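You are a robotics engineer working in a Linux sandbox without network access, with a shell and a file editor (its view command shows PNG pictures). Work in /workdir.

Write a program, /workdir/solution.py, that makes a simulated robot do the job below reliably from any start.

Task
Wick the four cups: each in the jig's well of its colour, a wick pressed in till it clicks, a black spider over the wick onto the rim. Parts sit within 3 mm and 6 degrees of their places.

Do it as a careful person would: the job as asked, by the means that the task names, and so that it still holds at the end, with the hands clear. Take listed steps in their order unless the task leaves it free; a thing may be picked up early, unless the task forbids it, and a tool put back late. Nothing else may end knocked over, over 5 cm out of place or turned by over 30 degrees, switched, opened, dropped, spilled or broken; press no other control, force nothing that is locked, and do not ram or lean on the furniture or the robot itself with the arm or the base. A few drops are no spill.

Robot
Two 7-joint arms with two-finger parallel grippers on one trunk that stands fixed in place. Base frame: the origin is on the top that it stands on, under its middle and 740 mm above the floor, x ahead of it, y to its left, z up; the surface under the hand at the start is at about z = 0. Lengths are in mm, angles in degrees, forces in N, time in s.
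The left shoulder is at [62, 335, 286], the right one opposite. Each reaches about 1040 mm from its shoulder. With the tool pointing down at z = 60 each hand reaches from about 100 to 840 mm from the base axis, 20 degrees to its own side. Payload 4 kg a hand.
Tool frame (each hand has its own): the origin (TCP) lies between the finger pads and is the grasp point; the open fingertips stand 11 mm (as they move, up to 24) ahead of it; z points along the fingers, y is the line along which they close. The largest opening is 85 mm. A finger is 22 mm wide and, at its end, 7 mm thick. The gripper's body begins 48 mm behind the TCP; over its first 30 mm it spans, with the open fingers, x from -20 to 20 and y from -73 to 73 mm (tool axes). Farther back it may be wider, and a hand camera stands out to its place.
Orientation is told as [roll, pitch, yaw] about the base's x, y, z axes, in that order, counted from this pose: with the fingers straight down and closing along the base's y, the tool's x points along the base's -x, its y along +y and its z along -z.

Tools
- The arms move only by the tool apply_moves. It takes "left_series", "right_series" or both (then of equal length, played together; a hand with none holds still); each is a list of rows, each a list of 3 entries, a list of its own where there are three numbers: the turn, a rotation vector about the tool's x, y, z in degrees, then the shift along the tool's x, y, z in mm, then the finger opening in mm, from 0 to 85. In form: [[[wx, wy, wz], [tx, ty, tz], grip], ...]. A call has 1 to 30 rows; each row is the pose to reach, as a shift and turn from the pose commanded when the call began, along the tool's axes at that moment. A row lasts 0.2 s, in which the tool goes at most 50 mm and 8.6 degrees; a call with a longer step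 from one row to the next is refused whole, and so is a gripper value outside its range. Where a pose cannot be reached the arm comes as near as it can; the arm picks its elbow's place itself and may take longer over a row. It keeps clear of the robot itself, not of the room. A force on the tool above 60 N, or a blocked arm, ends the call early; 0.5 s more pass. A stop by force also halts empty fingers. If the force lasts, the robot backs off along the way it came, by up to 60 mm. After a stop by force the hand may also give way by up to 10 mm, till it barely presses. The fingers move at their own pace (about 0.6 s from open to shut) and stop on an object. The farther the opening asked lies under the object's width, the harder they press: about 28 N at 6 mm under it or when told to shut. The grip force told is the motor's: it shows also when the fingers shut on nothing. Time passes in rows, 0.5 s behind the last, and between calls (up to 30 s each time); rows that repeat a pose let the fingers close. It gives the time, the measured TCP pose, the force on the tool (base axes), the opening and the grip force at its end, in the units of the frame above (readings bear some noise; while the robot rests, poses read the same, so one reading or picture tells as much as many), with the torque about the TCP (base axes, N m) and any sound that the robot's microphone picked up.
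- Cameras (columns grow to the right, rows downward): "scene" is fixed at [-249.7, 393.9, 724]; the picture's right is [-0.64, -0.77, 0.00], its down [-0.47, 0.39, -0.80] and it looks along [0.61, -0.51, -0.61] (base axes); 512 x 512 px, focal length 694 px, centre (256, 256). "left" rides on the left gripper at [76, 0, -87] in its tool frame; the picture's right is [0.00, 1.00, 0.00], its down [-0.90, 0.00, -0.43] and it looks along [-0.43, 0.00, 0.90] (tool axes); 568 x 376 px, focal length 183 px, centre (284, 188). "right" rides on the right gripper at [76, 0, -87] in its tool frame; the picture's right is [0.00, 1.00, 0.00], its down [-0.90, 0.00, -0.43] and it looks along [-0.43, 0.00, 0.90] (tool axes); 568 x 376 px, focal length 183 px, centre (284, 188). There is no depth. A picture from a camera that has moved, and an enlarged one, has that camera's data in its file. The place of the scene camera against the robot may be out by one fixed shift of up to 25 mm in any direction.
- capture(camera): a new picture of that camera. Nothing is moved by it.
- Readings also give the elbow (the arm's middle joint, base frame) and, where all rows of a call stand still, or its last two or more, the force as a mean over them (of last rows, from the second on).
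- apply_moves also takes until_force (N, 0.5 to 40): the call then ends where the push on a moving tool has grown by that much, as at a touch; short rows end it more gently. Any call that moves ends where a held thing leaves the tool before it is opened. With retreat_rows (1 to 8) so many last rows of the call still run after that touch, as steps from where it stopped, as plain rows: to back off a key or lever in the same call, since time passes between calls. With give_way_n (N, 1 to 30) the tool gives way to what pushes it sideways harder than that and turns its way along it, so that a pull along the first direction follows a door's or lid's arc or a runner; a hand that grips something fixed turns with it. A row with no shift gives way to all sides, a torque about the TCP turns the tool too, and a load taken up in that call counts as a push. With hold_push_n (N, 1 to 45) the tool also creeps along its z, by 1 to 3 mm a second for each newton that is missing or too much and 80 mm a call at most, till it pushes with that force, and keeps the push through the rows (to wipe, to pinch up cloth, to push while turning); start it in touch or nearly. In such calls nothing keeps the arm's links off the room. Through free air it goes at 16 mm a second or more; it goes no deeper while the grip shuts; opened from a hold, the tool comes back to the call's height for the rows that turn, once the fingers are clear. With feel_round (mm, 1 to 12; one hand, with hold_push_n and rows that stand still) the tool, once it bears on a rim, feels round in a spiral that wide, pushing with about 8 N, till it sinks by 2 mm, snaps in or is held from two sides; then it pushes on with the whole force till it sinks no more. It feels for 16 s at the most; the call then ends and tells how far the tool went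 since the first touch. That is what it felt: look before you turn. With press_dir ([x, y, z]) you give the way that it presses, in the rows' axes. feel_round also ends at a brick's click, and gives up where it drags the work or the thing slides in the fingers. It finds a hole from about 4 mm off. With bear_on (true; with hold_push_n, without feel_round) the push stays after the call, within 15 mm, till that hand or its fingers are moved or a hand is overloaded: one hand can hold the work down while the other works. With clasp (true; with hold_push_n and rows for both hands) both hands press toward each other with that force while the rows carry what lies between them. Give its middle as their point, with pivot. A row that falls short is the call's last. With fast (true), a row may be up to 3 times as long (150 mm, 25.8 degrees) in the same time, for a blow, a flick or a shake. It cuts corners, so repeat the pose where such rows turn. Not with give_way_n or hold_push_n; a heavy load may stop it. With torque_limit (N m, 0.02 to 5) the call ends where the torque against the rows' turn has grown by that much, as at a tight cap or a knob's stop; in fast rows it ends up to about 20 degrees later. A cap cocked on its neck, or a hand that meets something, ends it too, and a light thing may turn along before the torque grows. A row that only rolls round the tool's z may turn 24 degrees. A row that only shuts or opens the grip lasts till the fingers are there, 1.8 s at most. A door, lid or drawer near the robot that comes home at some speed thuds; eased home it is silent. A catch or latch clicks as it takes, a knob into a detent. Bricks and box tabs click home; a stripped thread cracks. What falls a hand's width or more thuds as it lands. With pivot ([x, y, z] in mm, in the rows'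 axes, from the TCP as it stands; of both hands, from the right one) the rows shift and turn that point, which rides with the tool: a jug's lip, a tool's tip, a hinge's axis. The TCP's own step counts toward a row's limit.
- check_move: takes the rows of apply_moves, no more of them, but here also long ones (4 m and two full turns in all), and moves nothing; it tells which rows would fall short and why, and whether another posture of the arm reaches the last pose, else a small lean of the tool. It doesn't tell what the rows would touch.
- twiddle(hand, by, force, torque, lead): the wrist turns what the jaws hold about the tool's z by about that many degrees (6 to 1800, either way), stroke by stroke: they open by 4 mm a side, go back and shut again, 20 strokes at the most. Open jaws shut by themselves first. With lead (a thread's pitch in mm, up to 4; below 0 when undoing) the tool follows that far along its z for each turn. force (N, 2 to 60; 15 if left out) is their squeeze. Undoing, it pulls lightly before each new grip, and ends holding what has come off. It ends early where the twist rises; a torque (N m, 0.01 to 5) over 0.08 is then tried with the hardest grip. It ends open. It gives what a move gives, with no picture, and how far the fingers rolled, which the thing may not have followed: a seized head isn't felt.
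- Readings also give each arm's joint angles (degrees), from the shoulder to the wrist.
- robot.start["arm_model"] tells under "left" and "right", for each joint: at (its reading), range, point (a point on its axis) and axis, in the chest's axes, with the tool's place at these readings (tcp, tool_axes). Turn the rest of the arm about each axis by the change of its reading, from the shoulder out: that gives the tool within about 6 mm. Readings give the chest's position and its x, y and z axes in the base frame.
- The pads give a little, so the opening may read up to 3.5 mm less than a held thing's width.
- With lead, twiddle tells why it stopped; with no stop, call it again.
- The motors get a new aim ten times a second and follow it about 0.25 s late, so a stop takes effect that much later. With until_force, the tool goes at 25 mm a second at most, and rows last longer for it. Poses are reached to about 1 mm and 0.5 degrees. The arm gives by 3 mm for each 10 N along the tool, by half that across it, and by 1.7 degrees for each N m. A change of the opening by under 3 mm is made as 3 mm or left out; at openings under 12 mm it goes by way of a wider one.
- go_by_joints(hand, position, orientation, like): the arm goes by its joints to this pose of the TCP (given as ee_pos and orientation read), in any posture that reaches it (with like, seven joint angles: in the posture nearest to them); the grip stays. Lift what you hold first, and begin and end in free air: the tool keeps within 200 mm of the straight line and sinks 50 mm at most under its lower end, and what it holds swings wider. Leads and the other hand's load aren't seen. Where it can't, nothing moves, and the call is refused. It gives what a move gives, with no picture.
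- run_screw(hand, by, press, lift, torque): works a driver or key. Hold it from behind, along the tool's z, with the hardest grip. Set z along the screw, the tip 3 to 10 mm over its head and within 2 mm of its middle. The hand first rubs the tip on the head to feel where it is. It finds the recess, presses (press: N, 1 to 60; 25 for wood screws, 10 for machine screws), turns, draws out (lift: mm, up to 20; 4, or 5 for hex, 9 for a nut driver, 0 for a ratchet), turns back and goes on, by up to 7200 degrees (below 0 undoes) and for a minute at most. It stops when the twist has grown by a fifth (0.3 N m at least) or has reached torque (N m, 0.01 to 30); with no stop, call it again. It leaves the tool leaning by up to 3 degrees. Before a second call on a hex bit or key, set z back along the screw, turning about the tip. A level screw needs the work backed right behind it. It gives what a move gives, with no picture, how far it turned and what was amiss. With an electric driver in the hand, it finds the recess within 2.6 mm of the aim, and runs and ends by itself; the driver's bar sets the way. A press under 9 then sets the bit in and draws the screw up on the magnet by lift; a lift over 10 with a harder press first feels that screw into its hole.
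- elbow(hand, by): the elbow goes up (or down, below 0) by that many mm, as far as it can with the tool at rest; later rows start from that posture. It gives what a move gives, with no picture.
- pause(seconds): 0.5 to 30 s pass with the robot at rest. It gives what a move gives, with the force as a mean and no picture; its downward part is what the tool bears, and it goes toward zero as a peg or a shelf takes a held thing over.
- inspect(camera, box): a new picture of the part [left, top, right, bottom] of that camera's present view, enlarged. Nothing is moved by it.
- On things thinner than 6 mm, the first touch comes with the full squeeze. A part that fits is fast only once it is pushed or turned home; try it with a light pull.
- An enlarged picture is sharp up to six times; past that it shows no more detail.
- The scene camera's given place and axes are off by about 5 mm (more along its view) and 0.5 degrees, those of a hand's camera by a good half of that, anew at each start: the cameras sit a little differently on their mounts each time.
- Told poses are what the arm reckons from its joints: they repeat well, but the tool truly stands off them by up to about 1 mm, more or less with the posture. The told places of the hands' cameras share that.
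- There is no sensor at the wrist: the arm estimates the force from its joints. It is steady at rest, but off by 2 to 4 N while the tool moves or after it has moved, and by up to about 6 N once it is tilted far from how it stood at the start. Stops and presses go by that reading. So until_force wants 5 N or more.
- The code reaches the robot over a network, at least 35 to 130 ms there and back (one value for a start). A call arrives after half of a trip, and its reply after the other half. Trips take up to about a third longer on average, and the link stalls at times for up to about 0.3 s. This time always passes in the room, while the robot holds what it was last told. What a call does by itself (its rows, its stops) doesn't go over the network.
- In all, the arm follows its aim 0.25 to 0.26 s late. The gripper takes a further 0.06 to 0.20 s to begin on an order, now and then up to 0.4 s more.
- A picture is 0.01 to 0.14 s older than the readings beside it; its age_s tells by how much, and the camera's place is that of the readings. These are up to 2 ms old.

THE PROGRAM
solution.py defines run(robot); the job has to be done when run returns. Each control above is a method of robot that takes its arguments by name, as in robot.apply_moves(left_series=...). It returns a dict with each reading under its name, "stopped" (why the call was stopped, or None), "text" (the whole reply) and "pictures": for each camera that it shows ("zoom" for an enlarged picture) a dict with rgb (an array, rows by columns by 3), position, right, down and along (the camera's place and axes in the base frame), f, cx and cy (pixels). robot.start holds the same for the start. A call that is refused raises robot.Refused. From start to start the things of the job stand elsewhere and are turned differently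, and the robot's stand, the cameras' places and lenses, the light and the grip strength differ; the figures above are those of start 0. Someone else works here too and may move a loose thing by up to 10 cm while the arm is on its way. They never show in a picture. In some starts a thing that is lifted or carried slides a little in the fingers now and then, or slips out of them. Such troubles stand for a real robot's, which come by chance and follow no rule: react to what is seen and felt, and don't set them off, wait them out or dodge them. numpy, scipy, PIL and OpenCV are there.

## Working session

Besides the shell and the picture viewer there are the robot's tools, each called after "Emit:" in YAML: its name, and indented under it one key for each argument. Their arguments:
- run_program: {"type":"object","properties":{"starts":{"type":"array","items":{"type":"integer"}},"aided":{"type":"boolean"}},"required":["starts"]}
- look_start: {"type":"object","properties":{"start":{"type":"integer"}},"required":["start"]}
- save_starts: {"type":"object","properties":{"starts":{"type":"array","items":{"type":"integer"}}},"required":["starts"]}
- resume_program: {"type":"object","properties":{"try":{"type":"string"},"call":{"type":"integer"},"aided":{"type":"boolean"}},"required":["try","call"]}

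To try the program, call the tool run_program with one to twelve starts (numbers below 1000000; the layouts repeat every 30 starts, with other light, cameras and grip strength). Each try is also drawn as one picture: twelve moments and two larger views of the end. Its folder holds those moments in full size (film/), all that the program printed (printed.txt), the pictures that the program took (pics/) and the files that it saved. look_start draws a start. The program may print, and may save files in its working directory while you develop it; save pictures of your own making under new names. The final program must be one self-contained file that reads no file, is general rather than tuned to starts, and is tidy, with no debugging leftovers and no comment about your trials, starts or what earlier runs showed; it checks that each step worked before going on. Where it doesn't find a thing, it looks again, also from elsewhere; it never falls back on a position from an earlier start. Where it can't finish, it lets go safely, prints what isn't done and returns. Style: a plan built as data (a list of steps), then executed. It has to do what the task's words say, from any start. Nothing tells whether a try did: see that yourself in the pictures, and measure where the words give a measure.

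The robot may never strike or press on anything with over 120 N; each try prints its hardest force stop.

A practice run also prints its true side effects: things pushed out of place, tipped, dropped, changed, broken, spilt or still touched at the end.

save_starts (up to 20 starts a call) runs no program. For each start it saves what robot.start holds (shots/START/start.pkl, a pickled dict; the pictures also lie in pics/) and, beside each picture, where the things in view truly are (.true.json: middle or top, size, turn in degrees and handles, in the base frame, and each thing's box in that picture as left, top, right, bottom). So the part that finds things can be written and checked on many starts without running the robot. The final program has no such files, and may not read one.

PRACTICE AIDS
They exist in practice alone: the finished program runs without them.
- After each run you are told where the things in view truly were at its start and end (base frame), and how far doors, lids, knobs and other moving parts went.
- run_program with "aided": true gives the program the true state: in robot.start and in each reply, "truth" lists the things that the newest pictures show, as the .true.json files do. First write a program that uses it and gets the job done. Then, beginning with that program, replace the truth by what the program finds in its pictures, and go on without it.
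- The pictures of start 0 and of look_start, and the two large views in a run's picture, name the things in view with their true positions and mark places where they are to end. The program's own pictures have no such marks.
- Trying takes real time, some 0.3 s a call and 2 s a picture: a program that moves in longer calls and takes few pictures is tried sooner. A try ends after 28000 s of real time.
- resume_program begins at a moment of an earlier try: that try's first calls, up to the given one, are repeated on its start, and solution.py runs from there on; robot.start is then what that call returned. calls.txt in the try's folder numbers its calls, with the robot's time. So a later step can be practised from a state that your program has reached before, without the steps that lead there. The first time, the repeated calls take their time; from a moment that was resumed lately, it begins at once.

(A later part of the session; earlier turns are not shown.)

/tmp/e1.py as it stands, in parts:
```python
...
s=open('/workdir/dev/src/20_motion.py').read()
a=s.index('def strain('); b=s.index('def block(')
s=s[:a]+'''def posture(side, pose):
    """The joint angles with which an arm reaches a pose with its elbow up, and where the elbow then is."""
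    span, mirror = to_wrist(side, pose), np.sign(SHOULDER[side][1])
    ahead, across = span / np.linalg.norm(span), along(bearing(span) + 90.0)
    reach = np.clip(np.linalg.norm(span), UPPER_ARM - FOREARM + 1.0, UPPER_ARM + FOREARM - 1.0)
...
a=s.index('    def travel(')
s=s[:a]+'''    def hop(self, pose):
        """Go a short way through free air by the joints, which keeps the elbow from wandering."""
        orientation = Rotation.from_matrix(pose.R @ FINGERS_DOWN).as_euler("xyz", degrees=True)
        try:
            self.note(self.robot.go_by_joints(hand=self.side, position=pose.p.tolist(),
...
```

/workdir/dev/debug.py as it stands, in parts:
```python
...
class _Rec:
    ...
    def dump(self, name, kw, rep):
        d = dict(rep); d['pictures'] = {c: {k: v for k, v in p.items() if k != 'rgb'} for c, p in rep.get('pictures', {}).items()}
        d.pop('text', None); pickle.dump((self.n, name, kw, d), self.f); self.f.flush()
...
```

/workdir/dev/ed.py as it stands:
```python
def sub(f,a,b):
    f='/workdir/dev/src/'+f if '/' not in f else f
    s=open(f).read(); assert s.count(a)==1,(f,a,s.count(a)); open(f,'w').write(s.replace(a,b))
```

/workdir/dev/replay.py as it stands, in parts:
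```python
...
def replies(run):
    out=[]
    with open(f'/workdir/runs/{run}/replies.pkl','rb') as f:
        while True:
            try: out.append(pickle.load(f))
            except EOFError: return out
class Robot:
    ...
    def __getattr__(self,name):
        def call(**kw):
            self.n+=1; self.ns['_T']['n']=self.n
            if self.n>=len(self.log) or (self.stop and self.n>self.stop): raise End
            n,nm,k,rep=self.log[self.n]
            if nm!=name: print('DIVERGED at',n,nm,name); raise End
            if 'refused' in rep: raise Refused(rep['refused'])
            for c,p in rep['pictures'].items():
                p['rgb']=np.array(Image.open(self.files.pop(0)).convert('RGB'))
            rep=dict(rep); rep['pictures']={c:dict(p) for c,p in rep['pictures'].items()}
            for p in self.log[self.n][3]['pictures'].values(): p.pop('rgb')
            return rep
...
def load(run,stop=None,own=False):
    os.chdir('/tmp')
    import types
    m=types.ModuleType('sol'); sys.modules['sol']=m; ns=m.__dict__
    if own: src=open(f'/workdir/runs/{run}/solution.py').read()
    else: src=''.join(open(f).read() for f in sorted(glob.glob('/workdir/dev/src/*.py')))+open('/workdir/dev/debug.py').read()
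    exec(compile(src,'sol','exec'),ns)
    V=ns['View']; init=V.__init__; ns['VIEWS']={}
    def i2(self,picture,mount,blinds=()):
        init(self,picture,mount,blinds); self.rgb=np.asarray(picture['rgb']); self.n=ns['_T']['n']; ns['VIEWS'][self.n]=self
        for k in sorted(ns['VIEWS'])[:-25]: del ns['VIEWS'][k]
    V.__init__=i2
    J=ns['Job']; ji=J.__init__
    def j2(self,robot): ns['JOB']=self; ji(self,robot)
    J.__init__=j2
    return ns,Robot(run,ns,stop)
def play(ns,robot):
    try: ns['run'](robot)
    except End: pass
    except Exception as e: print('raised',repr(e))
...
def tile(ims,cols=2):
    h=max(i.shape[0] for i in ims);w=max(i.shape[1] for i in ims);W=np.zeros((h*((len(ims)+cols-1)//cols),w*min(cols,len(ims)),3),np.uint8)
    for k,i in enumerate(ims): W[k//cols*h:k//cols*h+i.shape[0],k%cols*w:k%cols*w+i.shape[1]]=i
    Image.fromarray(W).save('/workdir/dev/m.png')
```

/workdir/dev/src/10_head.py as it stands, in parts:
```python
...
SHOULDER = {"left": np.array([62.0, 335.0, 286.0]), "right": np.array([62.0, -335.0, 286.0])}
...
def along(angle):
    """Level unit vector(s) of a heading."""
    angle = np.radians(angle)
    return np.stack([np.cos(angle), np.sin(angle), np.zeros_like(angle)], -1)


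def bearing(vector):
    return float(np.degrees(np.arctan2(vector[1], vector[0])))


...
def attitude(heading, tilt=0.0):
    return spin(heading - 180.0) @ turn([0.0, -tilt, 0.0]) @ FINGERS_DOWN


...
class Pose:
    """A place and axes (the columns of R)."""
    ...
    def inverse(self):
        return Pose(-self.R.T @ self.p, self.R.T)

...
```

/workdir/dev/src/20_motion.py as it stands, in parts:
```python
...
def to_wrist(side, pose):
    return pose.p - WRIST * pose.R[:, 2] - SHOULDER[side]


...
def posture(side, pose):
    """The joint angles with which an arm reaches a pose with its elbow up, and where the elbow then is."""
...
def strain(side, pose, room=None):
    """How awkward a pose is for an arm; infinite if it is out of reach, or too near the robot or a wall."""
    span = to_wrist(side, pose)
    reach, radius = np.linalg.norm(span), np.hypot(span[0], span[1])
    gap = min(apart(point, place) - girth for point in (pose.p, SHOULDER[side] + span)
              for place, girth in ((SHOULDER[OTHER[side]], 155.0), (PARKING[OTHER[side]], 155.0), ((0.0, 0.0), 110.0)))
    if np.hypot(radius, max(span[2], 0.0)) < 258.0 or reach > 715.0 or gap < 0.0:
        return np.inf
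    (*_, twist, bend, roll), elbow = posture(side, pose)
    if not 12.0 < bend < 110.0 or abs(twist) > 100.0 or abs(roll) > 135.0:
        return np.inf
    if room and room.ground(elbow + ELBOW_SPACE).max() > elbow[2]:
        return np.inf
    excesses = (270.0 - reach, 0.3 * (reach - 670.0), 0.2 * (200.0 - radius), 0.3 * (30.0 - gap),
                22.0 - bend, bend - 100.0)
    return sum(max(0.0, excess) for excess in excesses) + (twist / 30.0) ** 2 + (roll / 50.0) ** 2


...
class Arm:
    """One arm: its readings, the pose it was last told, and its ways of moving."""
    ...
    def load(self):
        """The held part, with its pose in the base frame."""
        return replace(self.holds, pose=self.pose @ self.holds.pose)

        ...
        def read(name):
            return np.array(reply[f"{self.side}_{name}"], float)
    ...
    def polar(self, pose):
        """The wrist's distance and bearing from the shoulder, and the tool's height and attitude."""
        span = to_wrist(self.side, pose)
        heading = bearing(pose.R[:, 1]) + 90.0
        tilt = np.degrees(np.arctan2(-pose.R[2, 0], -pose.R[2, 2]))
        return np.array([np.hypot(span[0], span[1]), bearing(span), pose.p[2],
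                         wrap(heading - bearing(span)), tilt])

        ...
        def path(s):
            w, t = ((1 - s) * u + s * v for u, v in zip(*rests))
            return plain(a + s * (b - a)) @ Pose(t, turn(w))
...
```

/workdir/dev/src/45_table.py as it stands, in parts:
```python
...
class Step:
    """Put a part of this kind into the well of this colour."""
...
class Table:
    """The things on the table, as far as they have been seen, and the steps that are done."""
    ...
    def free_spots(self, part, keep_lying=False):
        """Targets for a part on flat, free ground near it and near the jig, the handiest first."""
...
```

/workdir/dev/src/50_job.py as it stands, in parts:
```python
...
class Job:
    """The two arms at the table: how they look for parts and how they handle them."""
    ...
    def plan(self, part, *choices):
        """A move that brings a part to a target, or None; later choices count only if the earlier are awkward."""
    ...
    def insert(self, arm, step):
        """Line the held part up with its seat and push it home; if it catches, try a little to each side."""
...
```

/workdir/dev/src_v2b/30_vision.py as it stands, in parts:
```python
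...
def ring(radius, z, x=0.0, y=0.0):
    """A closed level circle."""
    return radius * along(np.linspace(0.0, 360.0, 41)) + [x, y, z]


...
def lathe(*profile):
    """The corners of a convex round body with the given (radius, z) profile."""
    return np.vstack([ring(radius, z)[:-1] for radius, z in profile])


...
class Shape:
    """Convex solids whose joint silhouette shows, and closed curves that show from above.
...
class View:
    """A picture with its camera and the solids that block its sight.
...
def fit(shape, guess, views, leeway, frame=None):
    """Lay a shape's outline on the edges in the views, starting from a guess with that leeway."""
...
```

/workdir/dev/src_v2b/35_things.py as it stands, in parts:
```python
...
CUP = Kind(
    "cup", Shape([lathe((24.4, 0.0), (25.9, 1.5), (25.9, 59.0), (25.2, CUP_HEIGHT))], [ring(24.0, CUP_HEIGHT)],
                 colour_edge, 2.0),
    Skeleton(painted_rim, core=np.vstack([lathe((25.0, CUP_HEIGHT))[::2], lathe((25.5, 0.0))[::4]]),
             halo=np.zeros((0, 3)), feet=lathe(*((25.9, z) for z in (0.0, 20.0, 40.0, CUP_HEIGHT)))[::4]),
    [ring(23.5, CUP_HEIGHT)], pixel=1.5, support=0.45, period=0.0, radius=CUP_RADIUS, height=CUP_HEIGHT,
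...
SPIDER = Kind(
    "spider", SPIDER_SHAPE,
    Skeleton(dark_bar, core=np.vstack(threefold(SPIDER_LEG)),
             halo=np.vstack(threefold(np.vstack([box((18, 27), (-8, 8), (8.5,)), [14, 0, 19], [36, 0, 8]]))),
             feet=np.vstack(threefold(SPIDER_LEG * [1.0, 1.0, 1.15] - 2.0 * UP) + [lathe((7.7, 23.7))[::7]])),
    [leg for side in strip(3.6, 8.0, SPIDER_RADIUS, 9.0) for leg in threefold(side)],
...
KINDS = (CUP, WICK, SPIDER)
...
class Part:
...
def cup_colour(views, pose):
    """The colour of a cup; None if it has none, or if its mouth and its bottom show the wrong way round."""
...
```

```bash
cd /workdir; cat > /tmp/an.py <<'EOF'
import pickle,numpy as np,collections
D=pickle.load(open('/tmp/ss1.pkl','rb'))+pickle.load(open('/tmp/ss2.pkl','rb'))
np.set_printoptions(suppress=True,precision=0)
for kind in('cup','spider','wick'):
    X=[d for d in D if d[3]==kind]
    real=[];fake=[]
    for d in X:
        if d[2]!='scan': continue
        ok=any(e[0]==d[0] and e[2]=='measure' and e[6] and np.linalg.norm((e[8]-d[8])[:2])<5 for e in X) or d[4]>0.62
        (real if ok else fake).append(d)
    print(kind,'real',len(real),[f"{d[4]:.2f}{'' if d[6] else '!'}{str(d[7])[:2] if kind=='cup' else ''}" for d in sorted(real,key=lambda d:d[4])[:22]])
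    print('  rejected real',[(d[0][4:],d[1],round(d[4],2),round(d[5],2),d[7]) for d in real if not d[6] and d[4]>0.45])
    print('  fake',len(fake),[(d[0][9:],round(d[4],2),d[6],d[7] if kind=='cup' else d[7] and round(d[7],2),d[8].round().tolist()) for d in sorted(fake,key=lambda d:-d[4])[:12]])
    for who in('measure','aim_at','verify'):
        print('  ',who,[f"{d[4]:.2f}{'' if d[6] else '!'}" for d in sorted((d for d in X if d[2]==who),key=lambda d:d[4])[:14]])
EOF
python3 /tmp/an.py
```

```text
cup real 152 ['0.46pi', '0.49pi', '0.49pi', '0.50pi', '0.52pi', '0.52pi', '0.54pi', '0.56pi', '0.56pi', '0.56te', '0.59pi', '0.59or', '0.59pu', '0.59pi', '0.59pi', '0.63te', '0.64pi', '0.65te', '0.66te', '0.67or', '0.67te', '0.67te']
  rejected real []
  fake 58 [('28', 0.47, True, 'pink', [339.0, 182.0, -3.0]), ('22', 0.46, True, 'pink', [347.0, 285.0, -4.0]), ('22', 0.41, False, 'pink', [347.0, 286.0, -2.0]), ('28', 0.38, False, 'pink', [339.0, 182.0, -5.0]), ('4', 0.34, False, None, [337.0, 155.0, 11.0]), ('4', 0.34, False, None, [301.0, 98.0, 10.0]), ('18', 0.33, False, None, [332.0, 54.0, 10.0]), ('4', 0.33, False, None, [339.0, 154.0, 11.0]), ('4', 0.33, False, 'orange', [264.0, 40.0, 10.0]), ('4', 0.33, False, None, [331.0, 203.0, 16.0]), ('4', 0.32, False, 'purple', [389.0, -123.0, 8.0]), ('13', 0.32, False, 'teal', [340.0, -161.0, 16.0])]
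   measure ['0.64', '0.64', '0.65', '0.69', '0.71', '0.71', '0.72', '0.72', '0.73', '0.73', '0.73', '0.73', '0.73', '0.73']
   aim_at ['0.60', '0.63', '0.65', '0.68', '0.70', '0.70', '0.70', '0.71', '0.71', '0.71', '0.72', '0.72', '0.72', '0.72']
   verify ['0.54', '0.65', '0.66', '0.67', '0.68', '0.69', '0.70', '0.71', '0.71', '0.71', '0.72', '0.72', '0.73', '0.73']
spider real 182 ['0.34!', '0.36!', '0.37!', '0.39!', '0.40!', '0.41!', '0.47!', '0.48!', '0.49!', '0.53', '0.54', '0.55', '0.56', '0.56', '0.56', '0.57', '0.57', '0.57', '0.57', '0.57', '0.58', '0.60']
  rejected real [('start7', 498, 0.49, np.float64(1.0), 0.4934967600360211), ('start7', 735, 0.47, np.float64(1.0), 0.4737213430311227), ('start13', 687, 0.48, np.float64(1.0), 0.4818380556117427)]
  fake 2 [('2', 0.35, False, 0.35, [305.0, -228.0, 9.0]), ('2', 0.34, False, 0.34, [305.0, -228.0, 9.0])]
   measure ['0.02!', '0.08!', '0.09!', '0.09!', '0.15!', '0.71', '0.73', '0.73', '0.73', '0.74', '0.74', '0.74', '0.74', '0.74']
   aim_at []
   verify ['0.52!', '0.55', '0.59', '0.61', '0.62', '0.64', '0.65', '0.65', '0.65', '0.66', '0.66', '0.66', '0.66', '0.67']
wick real 170 ['0.69', '0.71', '0.72', '0.73', '0.73', '0.74', '0.74', '0.74', '0.75', '0.76', '0.76', '0.76', '0.76', '0.76', '0.77', '0.77', '0.77', '0.78', '0.79', '0.79', '0.79', '0.79']
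  rejected real []
  fake 23 [('13', 0.57, False, 0.49, [280.0, -172.0, 1.0]), ('13', 0.54, False, 0.44, [288.0, -157.0, 32.0]), ('24', 0.52, False, 0.52, [323.0, -302.0, 7.0]), ('16', 0.5, False, 0.49, [281.0, -189.0, 7.0]), ('2', 0.49, False, 0.49, [330.0, -189.0, 8.0]), ('4', 0.46, False, 0.45, [381.0, -189.0, 8.0]), ('18', 0.44, False, 0.44, [386.0, -338.0, 8.0]), ('7', 0.43, False, 0.44, [367.0, -300.0, 8.0]), ('28', 0.41, False, 0.42, [380.0, -288.0, 8.0]), ('28', 0.4, False, 0.33, [439.0, -8.0, 32.0]), ('22', 0.4, False, 0.39, [382.0, -188.0, 8.0]), ('13', 0.37, False, 0.38, [392.0, -330.0, 8.0])]
   measure ['0.75', '0.80', '0.81', '0.82', '0.82', '0.84', '0.84', '0.85', '0.85', '0.85', '0.85', '0.87', '0.87', '0.87']
   aim_at []
   verify []
```

```bash
cd /workdir; cat > /tmp/v3.py <<'EOF'
import sys; sys.path.insert(0,'/workdir/dev')
from replay import *
D=pickle.load(open('/tmp/ss1.pkl','rb'))+pickle.load(open('/tmp/ss2.pkl','rb'))
low=sorted((d for d in D if d[2]=='scan' and d[3]=='spider' and d[4]<0.5),key=lambda d:d[4])
for d in low: print(d[0],d[1],round(d[4],2),d[8].round(1))
for f in sorted(glob.glob('/workdir/dev/src/*.py')): exec(open(f).read())
ims=[]
for d in low[:12]:
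    L=replies(d[0]); k=sum(len(x[3].get('pictures',{})) for x in L[1:d[1]+1])
    files=sorted((f for f in glob.glob(f'/workdir/runs/{d[0]}/pics/*.png') if not os.path.basename(f).startswith('000')),key=lambda f:int(os.path.basename(f).split('_')[0]))
    im=np.array(Image.open(files[k-1]).convert('RGB')).astype(float); im=np.clip(im*190/np.percentile(im,80),0,255).astype(np.uint8)
    im=cv2.resize(im,None,fx=300/im.shape[0],fy=300/im.shape[0]); cv2.putText(im,f'{d[0][4:]} {d[4]:.2f}',(4,14),0,.5,(255,255,0)); ims.append(im)
tile(ims,4)
EOF
python3 /tmp/v3.py
```

```text
048_start28 1030 0.34 [ 358.7 -190.4    1.6]
046_start2 490 0.34 [ 305.4 -228.2    8.9]
046_start2 503 0.35 [ 305.3 -228.     8.8]
048_start28 861 0.36 [ 369.3 -196.6    8.1]
048_start24 509 0.37 [ 241.8 -284.9    7.8]
048_start28 941 0.39 [ 367.9 -199.5    7.4]
048_start7 554 0.4 [ 306.6 -173.3    2.4]
048_start13 745 0.41 [ 378.8 -243.3    8.5]
048_start7 735 0.47 [ 427.1 -202.3    6.4]
048_start13 687 0.48 [ 377.9 -242.1    9.8]
048_start7 498 0.49 [ 305.7 -173.1    0. ]
```

View /workdir/dev/m.png

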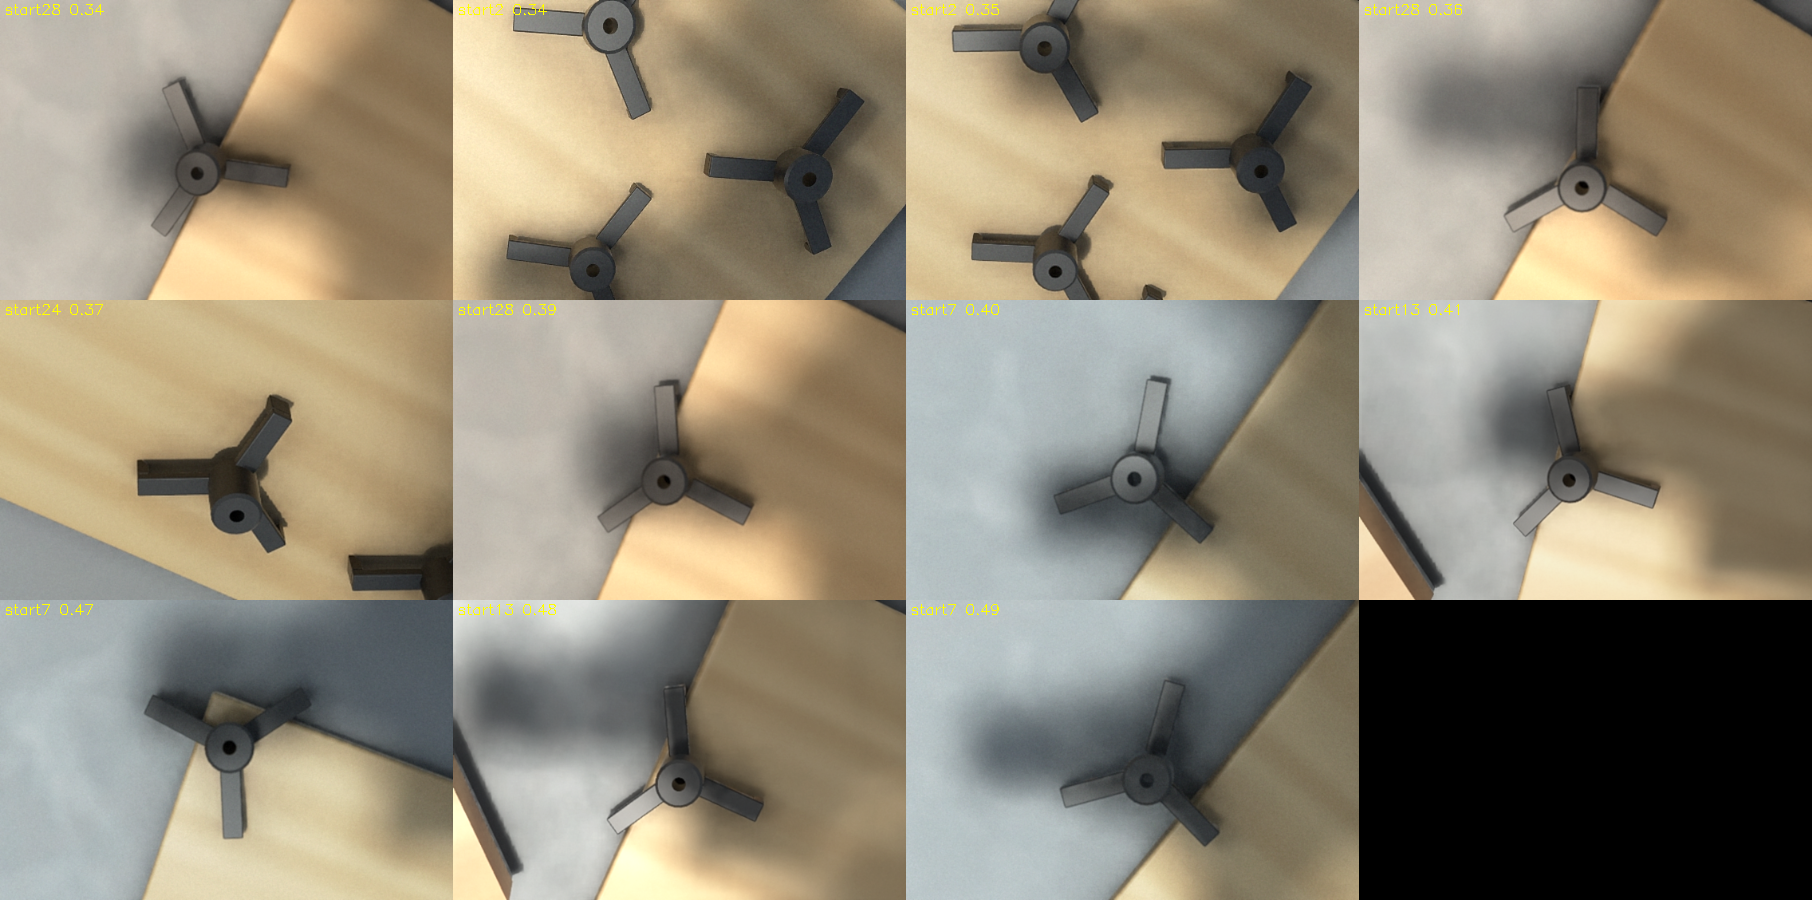

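```bash
cd /workdir; cat > dev/cachescan.py <<'EOF'
import sys; sys.path.insert(0,'/workdir/dev')
from replay import *
out=[]
for run,stop in (a.split(':') for a in sys.argv[2:]):
    ns,r=load(run,stop=int(stop),own=True); rec=ns['recognise']
    def hook(kind,views,guess,leeway,frame=None,strictness=1.0):
        res=rec(kind,views,guess,leeway,frame,strictness); who=sys._getframe(1).f_code.co_name
        if who=='scan' and kind.name!='wick' and (res is None or res.support<0.62):
            v=dict(views[0].__dict__); v['eye']=(v['eye'].p,v['eye'].R); v.pop('told'); v['rgb']=v['rgb'].astype(np.uint8)
            out.append((run,ns['_T']['n'],kind.name,v,(guess.p,guess.R),leeway))
        return res
    ns['recognise']=hook; so=sys.stdout; sys.stdout=open('/dev/null','w'); play(ns,r); sys.stdout=so
    pickle.dump(out,open(sys.argv[1],'wb'))
print(len(out))
EOF
export OMP_NUM_THREADS=1; (python3 dev/cachescan.py /workdir/dev/cs1.pkl 046_start2:520 046_start16:300 048_start4:420 048_start24:520 048_start13:400 048_start29:300 048_start16:270 > /tmp/ss1.log 2>&1 &) ; timeout 570 python3 dev/cachescan.py /workdir/dev/cs2.pkl 048_start18:350 048_start28:400 048_start22:450 048_start11:300 048_start25:300 048_start7:300; sleep 20; cat /tmp/ss1.log
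```

```text
72
048_start29 765 766
```

```bash
cd /workdir; sleep 45; pgrep -fa "cachescan|scanstat"; cat > /tmp/t3.py <<'EOF'
import pickle,glob
for f in sorted(glob.glob('/workdir/dev/src/*.py')): exec(open(f).read())
np.set_printoptions(suppress=True,precision=1,linewidth=200)
C=pickle.load(open('/workdir/dev/cs1.pkl','rb'))+pickle.load(open('/workdir/dev/cs2.pkl','rb'))
def mk(v):
    V=View.__new__(View); V.__dict__.update(v); V.eye=Pose(*v['eye']); return V
S0=CUP.shape
alts={'base':S0,'outer':replace(S0,marks=S0.marks+[ring(25.9,59.0)]),
 'lip':Shape([lathe((24.4,0.),(25.9,1.5),(26.2,58.),(26.2,59.3),(25.4,60))],[ring(24.,60.),ring(26.2,58.7)],colour_edge,2.0),
 'any':replace(S0,contrast=any_edge,marks=S0.marks+[ring(25.9,59.0)]),
 'hue':replace(S0,contrast=lambda s:np.linalg.norm(s*[0.7,1.8,1.8],axis=-1),marks=S0.marks+[ring(25.9,59.0)])}
R={k:[] for k in alts}; rows=[]
for run,n,kind,v,g,lee in C:
    V=mk(v); g=Pose(*g)
    if kind=='cup':
        r=[fit(s,g,[V],lee) for s in alts.values()]; again=fit(S0,r[0].pose,[V],lee)
        rows.append((r[0].support,[round(x.support,2) for x in r],round(again.support,2),cup_colour([V],r[0].pose),run[4:],r[0].pose.p))
    else:
        a=fit(SPIDER.shape,g,[V],lee); b=fit(SPIDER.shape,a.pose,[V],lee); c=fit(SPIDER.shape,g,[V],2*lee)
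        if a.support<0.55: print('spider',run[4:],n,round(a.support,2),round(b.support,2),round(c.support,2),a.pose.p,b.pose.p,round(a.pose.yaw),round(b.pose.yaw))
print(list(alts))
for r in sorted(rows,key=lambda r:-r[0]):
    if 0.29<r[0]<0.53: print(*r[1:])
EOF
python3 /tmp/t3.py
```

```text
spider start2 490 0.34 0.35 0.35 [ 305.4 -228.2    8.9] [ 305.4 -228.     9.8] 60 60
spider start2 503 0.35 0.35 0.35 [ 305.3 -228.     8.8] [ 305.5 -227.8    9.7] 61 61
spider start4 78 0.53 0.53 0.53 [ 287.3 -186.3    8.6] [ 287.4 -186.3    8.9] 0 0
spider start24 509 0.37 0.71 0.71 [ 241.8 -284.9    7.8] [ 237.7 -287.2    8.5] -1 0
spider start28 74 0.54 0.54 0.54 [ 289.1 -285.8    8.4] [ 289.1 -285.8    8.4] 0 0
spider start11 80 0.52 0.52 0.52 [ 235.3 -278.4    8.2] [ 235.4 -278.4    8.4] -1 -1
['base', 'outer', 'lip', 'any', 'hue']
[0.53, 0.52, 0.5, 0.56, 0.53] 0.52 purple start25 [292.3 130.3  -2. ]
[0.52, 0.59, 0.57, 0.63, 0.72] 0.53 pink start7 [281.3 251.1   8.7]
[0.52, 0.57, 0.57, 0.59, 0.68] 0.52 pink start16 [183.7 336.7   7.9]
[0.52, 0.59, 0.54, 0.59, 0.69] 0.51 pink start16 [183.6 336.7   8.1]
[0.5, 0.56, 0.53, 0.62, 0.65] 0.49 pink start13 [287.6 206.    8.3]
[0.49, 0.57, 0.55, 0.6, 0.67] 0.49 pink start16 [177.8 297.7   8.1]
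[0.49, 0.52, 0.46, 0.54, 0.54] 0.51 purple start25 [292.6 130.6  -4.5]
[0.49, 0.57, 0.56, 0.6, 0.7] 0.5 pink start4 [287.5 343.1   8.5]
[0.49, 0.56, 0.54, 0.61, 0.66] 0.49 pink start22 [306.7 348.    8.3]
[0.49, 0.51, 0.48, 0.57, 0.54] 0.5 purple start25 [292.6 130.6  -0.8]
[0.48, 0.54, 0.53, 0.56, 0.63] 0.48 pink start16 [183.1 337.    8.4]
[0.47, 0.53, 0.47, 0.57, 0.58] 0.54 pink start28 [338.9 181.5  -3. ]
[0.46, 0.45, 0.47, 0.49, 0.5] 0.48 pink start22 [346.7 285.   -4.3]
[0.46, 0.55, 0.5, 0.56, 0.64] 0.45 pink start16 [183.6 336.5   8.5]
[0.41, 0.43, 0.45, 0.47, 0.48] 0.42 pink start22 [346.9 285.6  -2. ]
[0.4, 0.47, 0.45, 0.51, 0.56] 0.4 pink start16 [177.8 297.6   8.7]
[0.38, 0.43, 0.35, 0.41, 0.49] 0.42 pink start28 [338.6 181.7  -4.8]
[0.36, 0.31, 0.31, 0.34, 0.35] 0.36 None start16 [248.  109.9  13.3]
[0.34, 0.26, 0.23, 0.3, 0.32] 0.35 None start25 [ 206.  -193.8   14.9]
[0.34, 0.33, 0.31, 0.37, 0.38] 0.35 None start4 [337.3 155.4  10.5]
[0.34, 0.32, 0.32, 0.36, 0.37] 0.35 None start4 [300.8  98.3  10.3]
[0.33, 0.32, 0.3, 0.34, 0.35] 0.35 None start18 [331.7  54.4   9.5]
[0.33, 0.25, 0.23, 0.27, 0.28] 0.33 None start29 [240.7 -25.6  15.4]
[0.33, 0.32, 0.3, 0.36, 0.36] 0.34 None start4 [338.7 154.5  11. ]
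[0.33, 0.31, 0.3, 0.34, 0.35] 0.34 orange start4 [263.5  39.7  10.3]
[0.33, 0.28, 0.26, 0.31, 0.31] 0.33 None start4 [331.3 203.4  16.3]
[0.32, 0.3, 0.3, 0.35, 0.34] 0.32 purple start4 [ 388.8 -123.1    7.9]
[0.32, 0.28, 0.25, 0.3, 0.31] 0.33 teal start13 [ 339.7 -160.9   15.8]
[0.32, 0.31, 0.29, 0.34, 0.34] 0.34 None start4 [302.3  97.4  10.8]
[0.32, 0.28, 0.22, 0.31, 0.32] 0.32 None start11 [ 335.8 -116.2   15.4]
[0.32, 0.25, 0.24, 0.29, 0.28] 0.32 None start25 [205.1  88.8  14.9]
[0.32, 0.31, 0.3, 0.33, 0.35] 0.34 None start18 [332.1  53.7  10. ]
[0.32, 0.3, 0.29, 0.33, 0.34] 0.33 None start4 [265.   38.8  10.7]
[0.32, 0.27, 0.24, 0.31, 0.31] 0.32 None start25 [206.4   9.6  15.9]
[0.32, 0.28, 0.24, 0.31, 0.31] 0.32 None start25 [205.9   8.5  15.9]
[0.32, 0.29, 0.26, 0.32, 0.32] 0.32 None start25 [207.4   8.   15.4]
[0.32, 0.31, 0.29, 0.32, 0.34] 0.33 orange start28 [336.5  37.2  10.3]
[0.31, 0.3, 0.28, 0.33, 0.34] 0.32 None start18 [282.1   8.3  10.9]
[0.31, 0.3, 0.28, 0.33, 0.34] 0.33 None start18 [333.9  60.5  10.2]
[0.31, 0.29, 0.28, 0.33, 0.34] 0.32 None start18 [281.7   8.9  10.6]
[0.31, 0.29, 0.27, 0.33, 0.33] 0.32 orange start4 [227.5 -17.6  10.6]
[0.3, 0.27, 0.22, 0.32, 0.32] 0.31 None start29 [ 399.9 -233.8   15.6]
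[0.3, 0.25, 0.22, 0.29, 0.29] 0.31 None start4 [227.9 -41.5  15.8]
[0.3, 0.29, 0.27, 0.32, 0.33] 0.31 None start18 [329.   67.3  11. ]
[0.3, 0.29, 0.28, 0.31, 0.33] 0.33 orange start18 [320.6  60.4   9.3]
[0.3, 0.29, 0.28, 0.32, 0.33] 0.32 orange start28 [404.3  32.6  10.4]
[0.3, 0.29, 0.28, 0.31, 0.33] 0.31 orange start28 [334.8  39.5  10.4]
[0.3, 0.24, 0.21, 0.28, 0.28] 0.3 teal start7 [301.   72.   15.2]
[0.3, 0.26, 0.26, 0.3, 0.32] 0.3 None start22 [284.4  46.4  15.8]
[0.3, 0.28, 0.27, 0.32, 0.33] 0.31 None start4 [229.  -18.3  10.9]
[0.29, 0.28, 0.26, 0.32, 0.33] 0.3 None start11 [171.5  82.9  10.8]
[0.29, 0.26, 0.24, 0.28, 0.29] 0.3 None start7 [288.   71.3  15.5]
[0.29, 0.27, 0.23, 0.28, 0.31] 0.3 teal start22 [214.9 -25.9  15.2]
[0.29, 0.28, 0.26, 0.31, 0.32] 0.3 None start18 [272.3  14.4  10.8]
```

```bash
cd /workdir; cat > dev/cacheplan.py <<'EOF'
import sys; sys.path.insert(0,'/workdir/dev')
from replay import *
out=[]
for run,stop in (a.split(':') for a in sys.argv[2:]):
    ns,r=load(run,stop=int(stop),own=True); pl=ns['Job'].plan
    P=lambda p:None if p is None else (p.p,p.R)
    T=lambda p:(p.kind.name,P(p.pose),p.colour,p.support)
    def hook(self,part,*c):
        t=self.table
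        if part.pose.lean>15: out.append(dict(name=f"{run[4:]}:{ns['_T']['n']}",jig=P(t.jig),leaflet=P(t.leaflet),boards=t.boards,wells=t.wells,loose=[T(p) for p in t.loose],k=t.loose.index(part),done=[(s.kind.name,s.colour) for s in t.done],busy=self.busy.side))
        return pl(self,part,*c)
    ns['Job'].plan=hook; so=sys.stdout; sys.stdout=open('/dev/null','w'); play(ns,r); sys.stdout=so
    pickle.dump(out,open(sys.argv[1],'wb'))
print(len(out))
EOF
export OMP_NUM_THREADS=1; python3 dev/cacheplan.py /workdir/dev/cp1.pkl 048_start25:1440 & python3 dev/cacheplan.py /workdir/dev/cp2.pkl 048_start11:731 048_start22:850; wait
cat > dev/pl2.py <<'EOF'
import sys,time,pickle,glob
for f in sorted(glob.glob('/workdir/dev/src/*.py')): exec(open(f).read())
np.set_printoptions(suppress=True,linewidth=200,precision=1)
K={k.name:k for k in KINDS}; P=lambda p:None if p is None else Pose(np.array(p[0]),np.array(p[1]))
def cases():
  for st in sum((pickle.load(open(f,'rb')) for f in sorted(glob.glob('/workdir/dev/cp?.pkl'))),[]):
    j=Job.__new__(Job); j.table=t=Table(); j.arms={}
    for side in SHOULDER: a=Arm.__new__(Arm); a.side=side; j.arms[side]=a
    j.busy=j.arms[st['busy']]; t.jig,t.leaflet,t.boards,t.wells=P(st['jig']),P(st['leaflet']),st['boards'],st['wells']
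    t.done=[Step(K[k],c) for k,c in st['done']]; t.loose=[Part(K[k],P(p),c,s) for k,p,c,s in st['loose']]
    yield st['name'],j,t.loose[st['k']]
def show(m,part):
    if not m: return 'NONE'
    g=part.pose@m.held.inverse(); h=m.target@m.held.inverse()
    return f"cost{m.cost:.0f} {m.arm.side[0]} open{m.opening:.0f} tcp{m.held.inverse().p} from{np.round(m.arm.polar(g))} s{strain(m.arm.side,g):.0f} roll{g.R[2,1]:.2f} to {np.round(m.target.p)} L{m.target.lean:.0f} {np.round(m.arm.polar(h))} s{strain(m.arm.side,h):.0f}"
if __name__=='__main__':
  for name,j,part in cases():
    t0=time.time(); m=j.plan(part,j.table.free_spots(part)); print(name,f'{time.time()-t0:.0f}s',np.round(part.middle),round(bearing(part.pose.R[:,2])),show(m,part),flush=True)
EOF
python3 dev/pl2.py
```

```text
5
6
start25:293 3s [294. 139.  36.] -89 cost72 r open66 tcp[-2.3  0.6 57. ] from[483.  61.  62.  30.  -8.] s1 roll0.00 to [286.  23.   0.] L0 [489.  59.  57.   5.  12.] s0
start25:917 5s [ 289. -183.    6.] -1 NONE
start25:1011 6s [325. -82.   6.] 84 NONE
start25:1099 4s [319.  59.   5.] 24 NONE
start25:1439 6s [320. -46.   6.] 84 cost195 r open24 tcp[-7.3 16.9 32. ] from[550.  60.  25.  25.  40.] s0 roll0.00 to [455. 196.   0.] L0 [577.  78.  32. -84. -55.] s19
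start11:552 1s [ 382. -130.    5.] 56 NONE
start11:638 1s [150. -96.   4.] 95 NONE
start11:730 7s [354.  78.   6.] 136 cost203 r open13 tcp[-17.2   8.   34.5] from[ 642.   76.   25. -121.  -56.] s16 roll0.26 to [252. 111.   0.] L0 [639.  52.  34. -37.  39.] s1
start22:578 6s [238. -68.  25.] -53 cost218 l open24 tcp[ 6.9 -6.9 41.5] from[600. -63.  35.  10.  32.] s0 roll-0.00 to [ 474. -127.    0.] L0 [660. -76.  42. 111. -79.] s25
start22:692 3s [213. 150.   5.] -92 NONE
start22:849 3s [314. 185.   6.] -73 cost180 r open24 tcp[ -1.3 -21.9  64.6] from[459.  48.  26.  58. -32.] s12 roll-0.00 to [409. -23.   0.] L0 [529.   8.  65. -61.  63.] s3
```

```bash
cd /workdir; cat > /tmp/t4.py <<'EOF'
import glob
for f in sorted(glob.glob('/workdir/dev/src/*.py')): exec(open(f).read())
for tilt in(-56,):
  print('tilt',tilt,'cells: reach/twist/bend/roll')
  for r in(250,350,450,550,650):
    row=[]
    for h in range(0,181,22):
        p=Pose(SHOULDER['right']*[1,1,0]+r*along(30.0)+[0,0,25],attitude(30+h,tilt)); q,_=posture('right',p)
        row.append(f"{np.linalg.norm(to_wrist('right',p)):4.0f}/{q[4]:4.0f}/{q[5]:3.0f}/{q[6]:4.0f}")
    print(r,' |'.join(row))
EOF
python3 /tmp/t4.py
```

```text
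tilt -56 cells: reach/twist/bend/roll
250   88/-180/111/  -0 | 131/-125/ 78/ -81 | 209/ -98/ 50/-130 | 290/ -67/ 48/-162 | 363/ -45/ 56/-180 | 424/ -31/ 65/ 173 | 471/ -20/ 73/ 172 | 501/ -11/ 79/ 175 | 514/  -2/ 81/ 179
350  128/-180/149/-180 | 172/-133/ 91/-131 | 259/-104/ 59/-152 | 351/ -72/ 55/-177 | 436/ -49/ 64/ 169 | 507/ -34/ 75/ 164 | 562/ -23/ 86/ 165 | 598/ -12/ 94/ 170 | 613/  -2/ 98/ 178
450  212/-180/ 95/-180 | 249/-142/ 76/-160 | 332/-106/ 58/-172 | 427/ -73/ 59/ 167 | 518/ -51/ 71/ 156 | 596/ -37/ 86/ 153 | 656/ -26/102/ 156 | 695/ -15/115/ 164 | 712/  -2/122/ 177
550  306/-180/ 68/-180 | 338/-143/ 60/-176 | 416/-104/ 53/ 169 | 511/ -71/ 61/ 151 | 605/ -51/ 78/ 142 | 687/ -40/100/ 139 | 752/ -34/126/ 138 | 794/ -20/133/ 156 | 811/  -3/136/ 176
650  403/-180/ 49/ 180 | 432/-139/ 47/ 171 | 506/ -97/ 49/ 151 | 600/ -67/ 64/ 134 | 696/ -51/ 88/ 125 | 781/ -46/114/ 122 | 848/ -36/125/ 136 | 892/ -21/133/ 154 | 910/  -3/137/ 176
```

```bash
cd /workdir; cat > /tmp/e2.py <<'EOF'
exec(open('/workdir/dev/ed.py').read())
sub('20_motion.py','abs(roll) > 135.0','abs(roll) > 160.0')
sub('20_motion.py','22.0 - bend, bend - 100.0)','22.0 - bend, bend - 100.0, abs(roll) - 125.0)')
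EOF
python3 /tmp/e2.py; python3 dev/pl2.py
```

```text
start25:293 4s [294. 139.  36.] -89 cost72 r open66 tcp[-2.3  0.6 57. ] from[483.  61.  62.  30.  -8.] s1 roll0.00 to [286.  23.   0.] L0 [489.  59.  57.   5.  12.] s0
start25:917 6s [ 289. -183.    6.] -1 cost187 l open24 tcp[-21.1  -5.3  64.7] from[ 663.  -52.   26. -129.  -32.] s20 roll0.00 to [286.  92.   0.] L0 [592. -66.  65. -20.  63.] s1
start25:1011 4s [325. -82.   6.] 84 cost189 r open24 tcp[-6.2 18.7 47.8] from[536.  58.  25.  26.  40.] s0 roll-0.00 to [184. 196.   8.] L0 [615.  51.  56. 118. -55.] s25
start25:1099 8s [319.  59.   5.] 24 cost222 r open24 tcp[-13.7  15.8  43.1] from[579.  50.  26. -26.  24.] s0 roll0.00 to [353. -46.   0.] L0 [ 609.   73.   43. -142.  -71.] s46
start25:1439 9s [320. -46.   6.] 84 cost185 r open24 tcp[-7.8 18.1 47.9] from[564.  60.  25.  24.  40.] s0 roll0.00 to [184. 196.   8.] L0 [635.  52.  56. 121. -55.] s24
start11:552 2s [ 382. -130.    5.] 56 NONE
start11:638 3s [150. -96.   4.] 95 cost242 r open24 tcp[18.8  8.1 27.3] from[357.  77.  26.  18.  24.] s0 roll-0.00 to [387.   8.   0.] L0 [ 624.   76.   27. -132.  -71.] s42
start11:730 11s [354.  78.   6.] 136 cost173 r open24 tcp[-15.1  12.7  47.8] from[ 572.   75.   25. -119.  -40.] s26 roll-0.00 to [421.   8.   0.] L0 [621.  69.  48.  51.  55.] s3
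start22:578 10s [238. -68.  25.] -53 cost214 r open24 tcp[ 6.7 -6.7 44.4] from[317.  20.  34. -72.  40.] s5 roll-0.00 to [150. 185.   0.] L0 [628.  52.  44. 123. -71.] s33
start22:692 6s [213. 150.   5.] -92 cost247 l open24 tcp[19.1 -1.3 27. ] from[328. -63.  26. -29.  24.] s0 roll-0.00 to [215. -92.   0.] L0 [ 535. -106.   27.  122.  -72.] s47
start22:849 8s [314. 185.   6.] -73 cost180 r open24 tcp[ -1.3 -21.9  64.6] from[459.  48.  26.  58. -32.] s12 roll-0.00 to [409. -23.   0.] L0 [529.   8.  65. -61.  63.] s3
```

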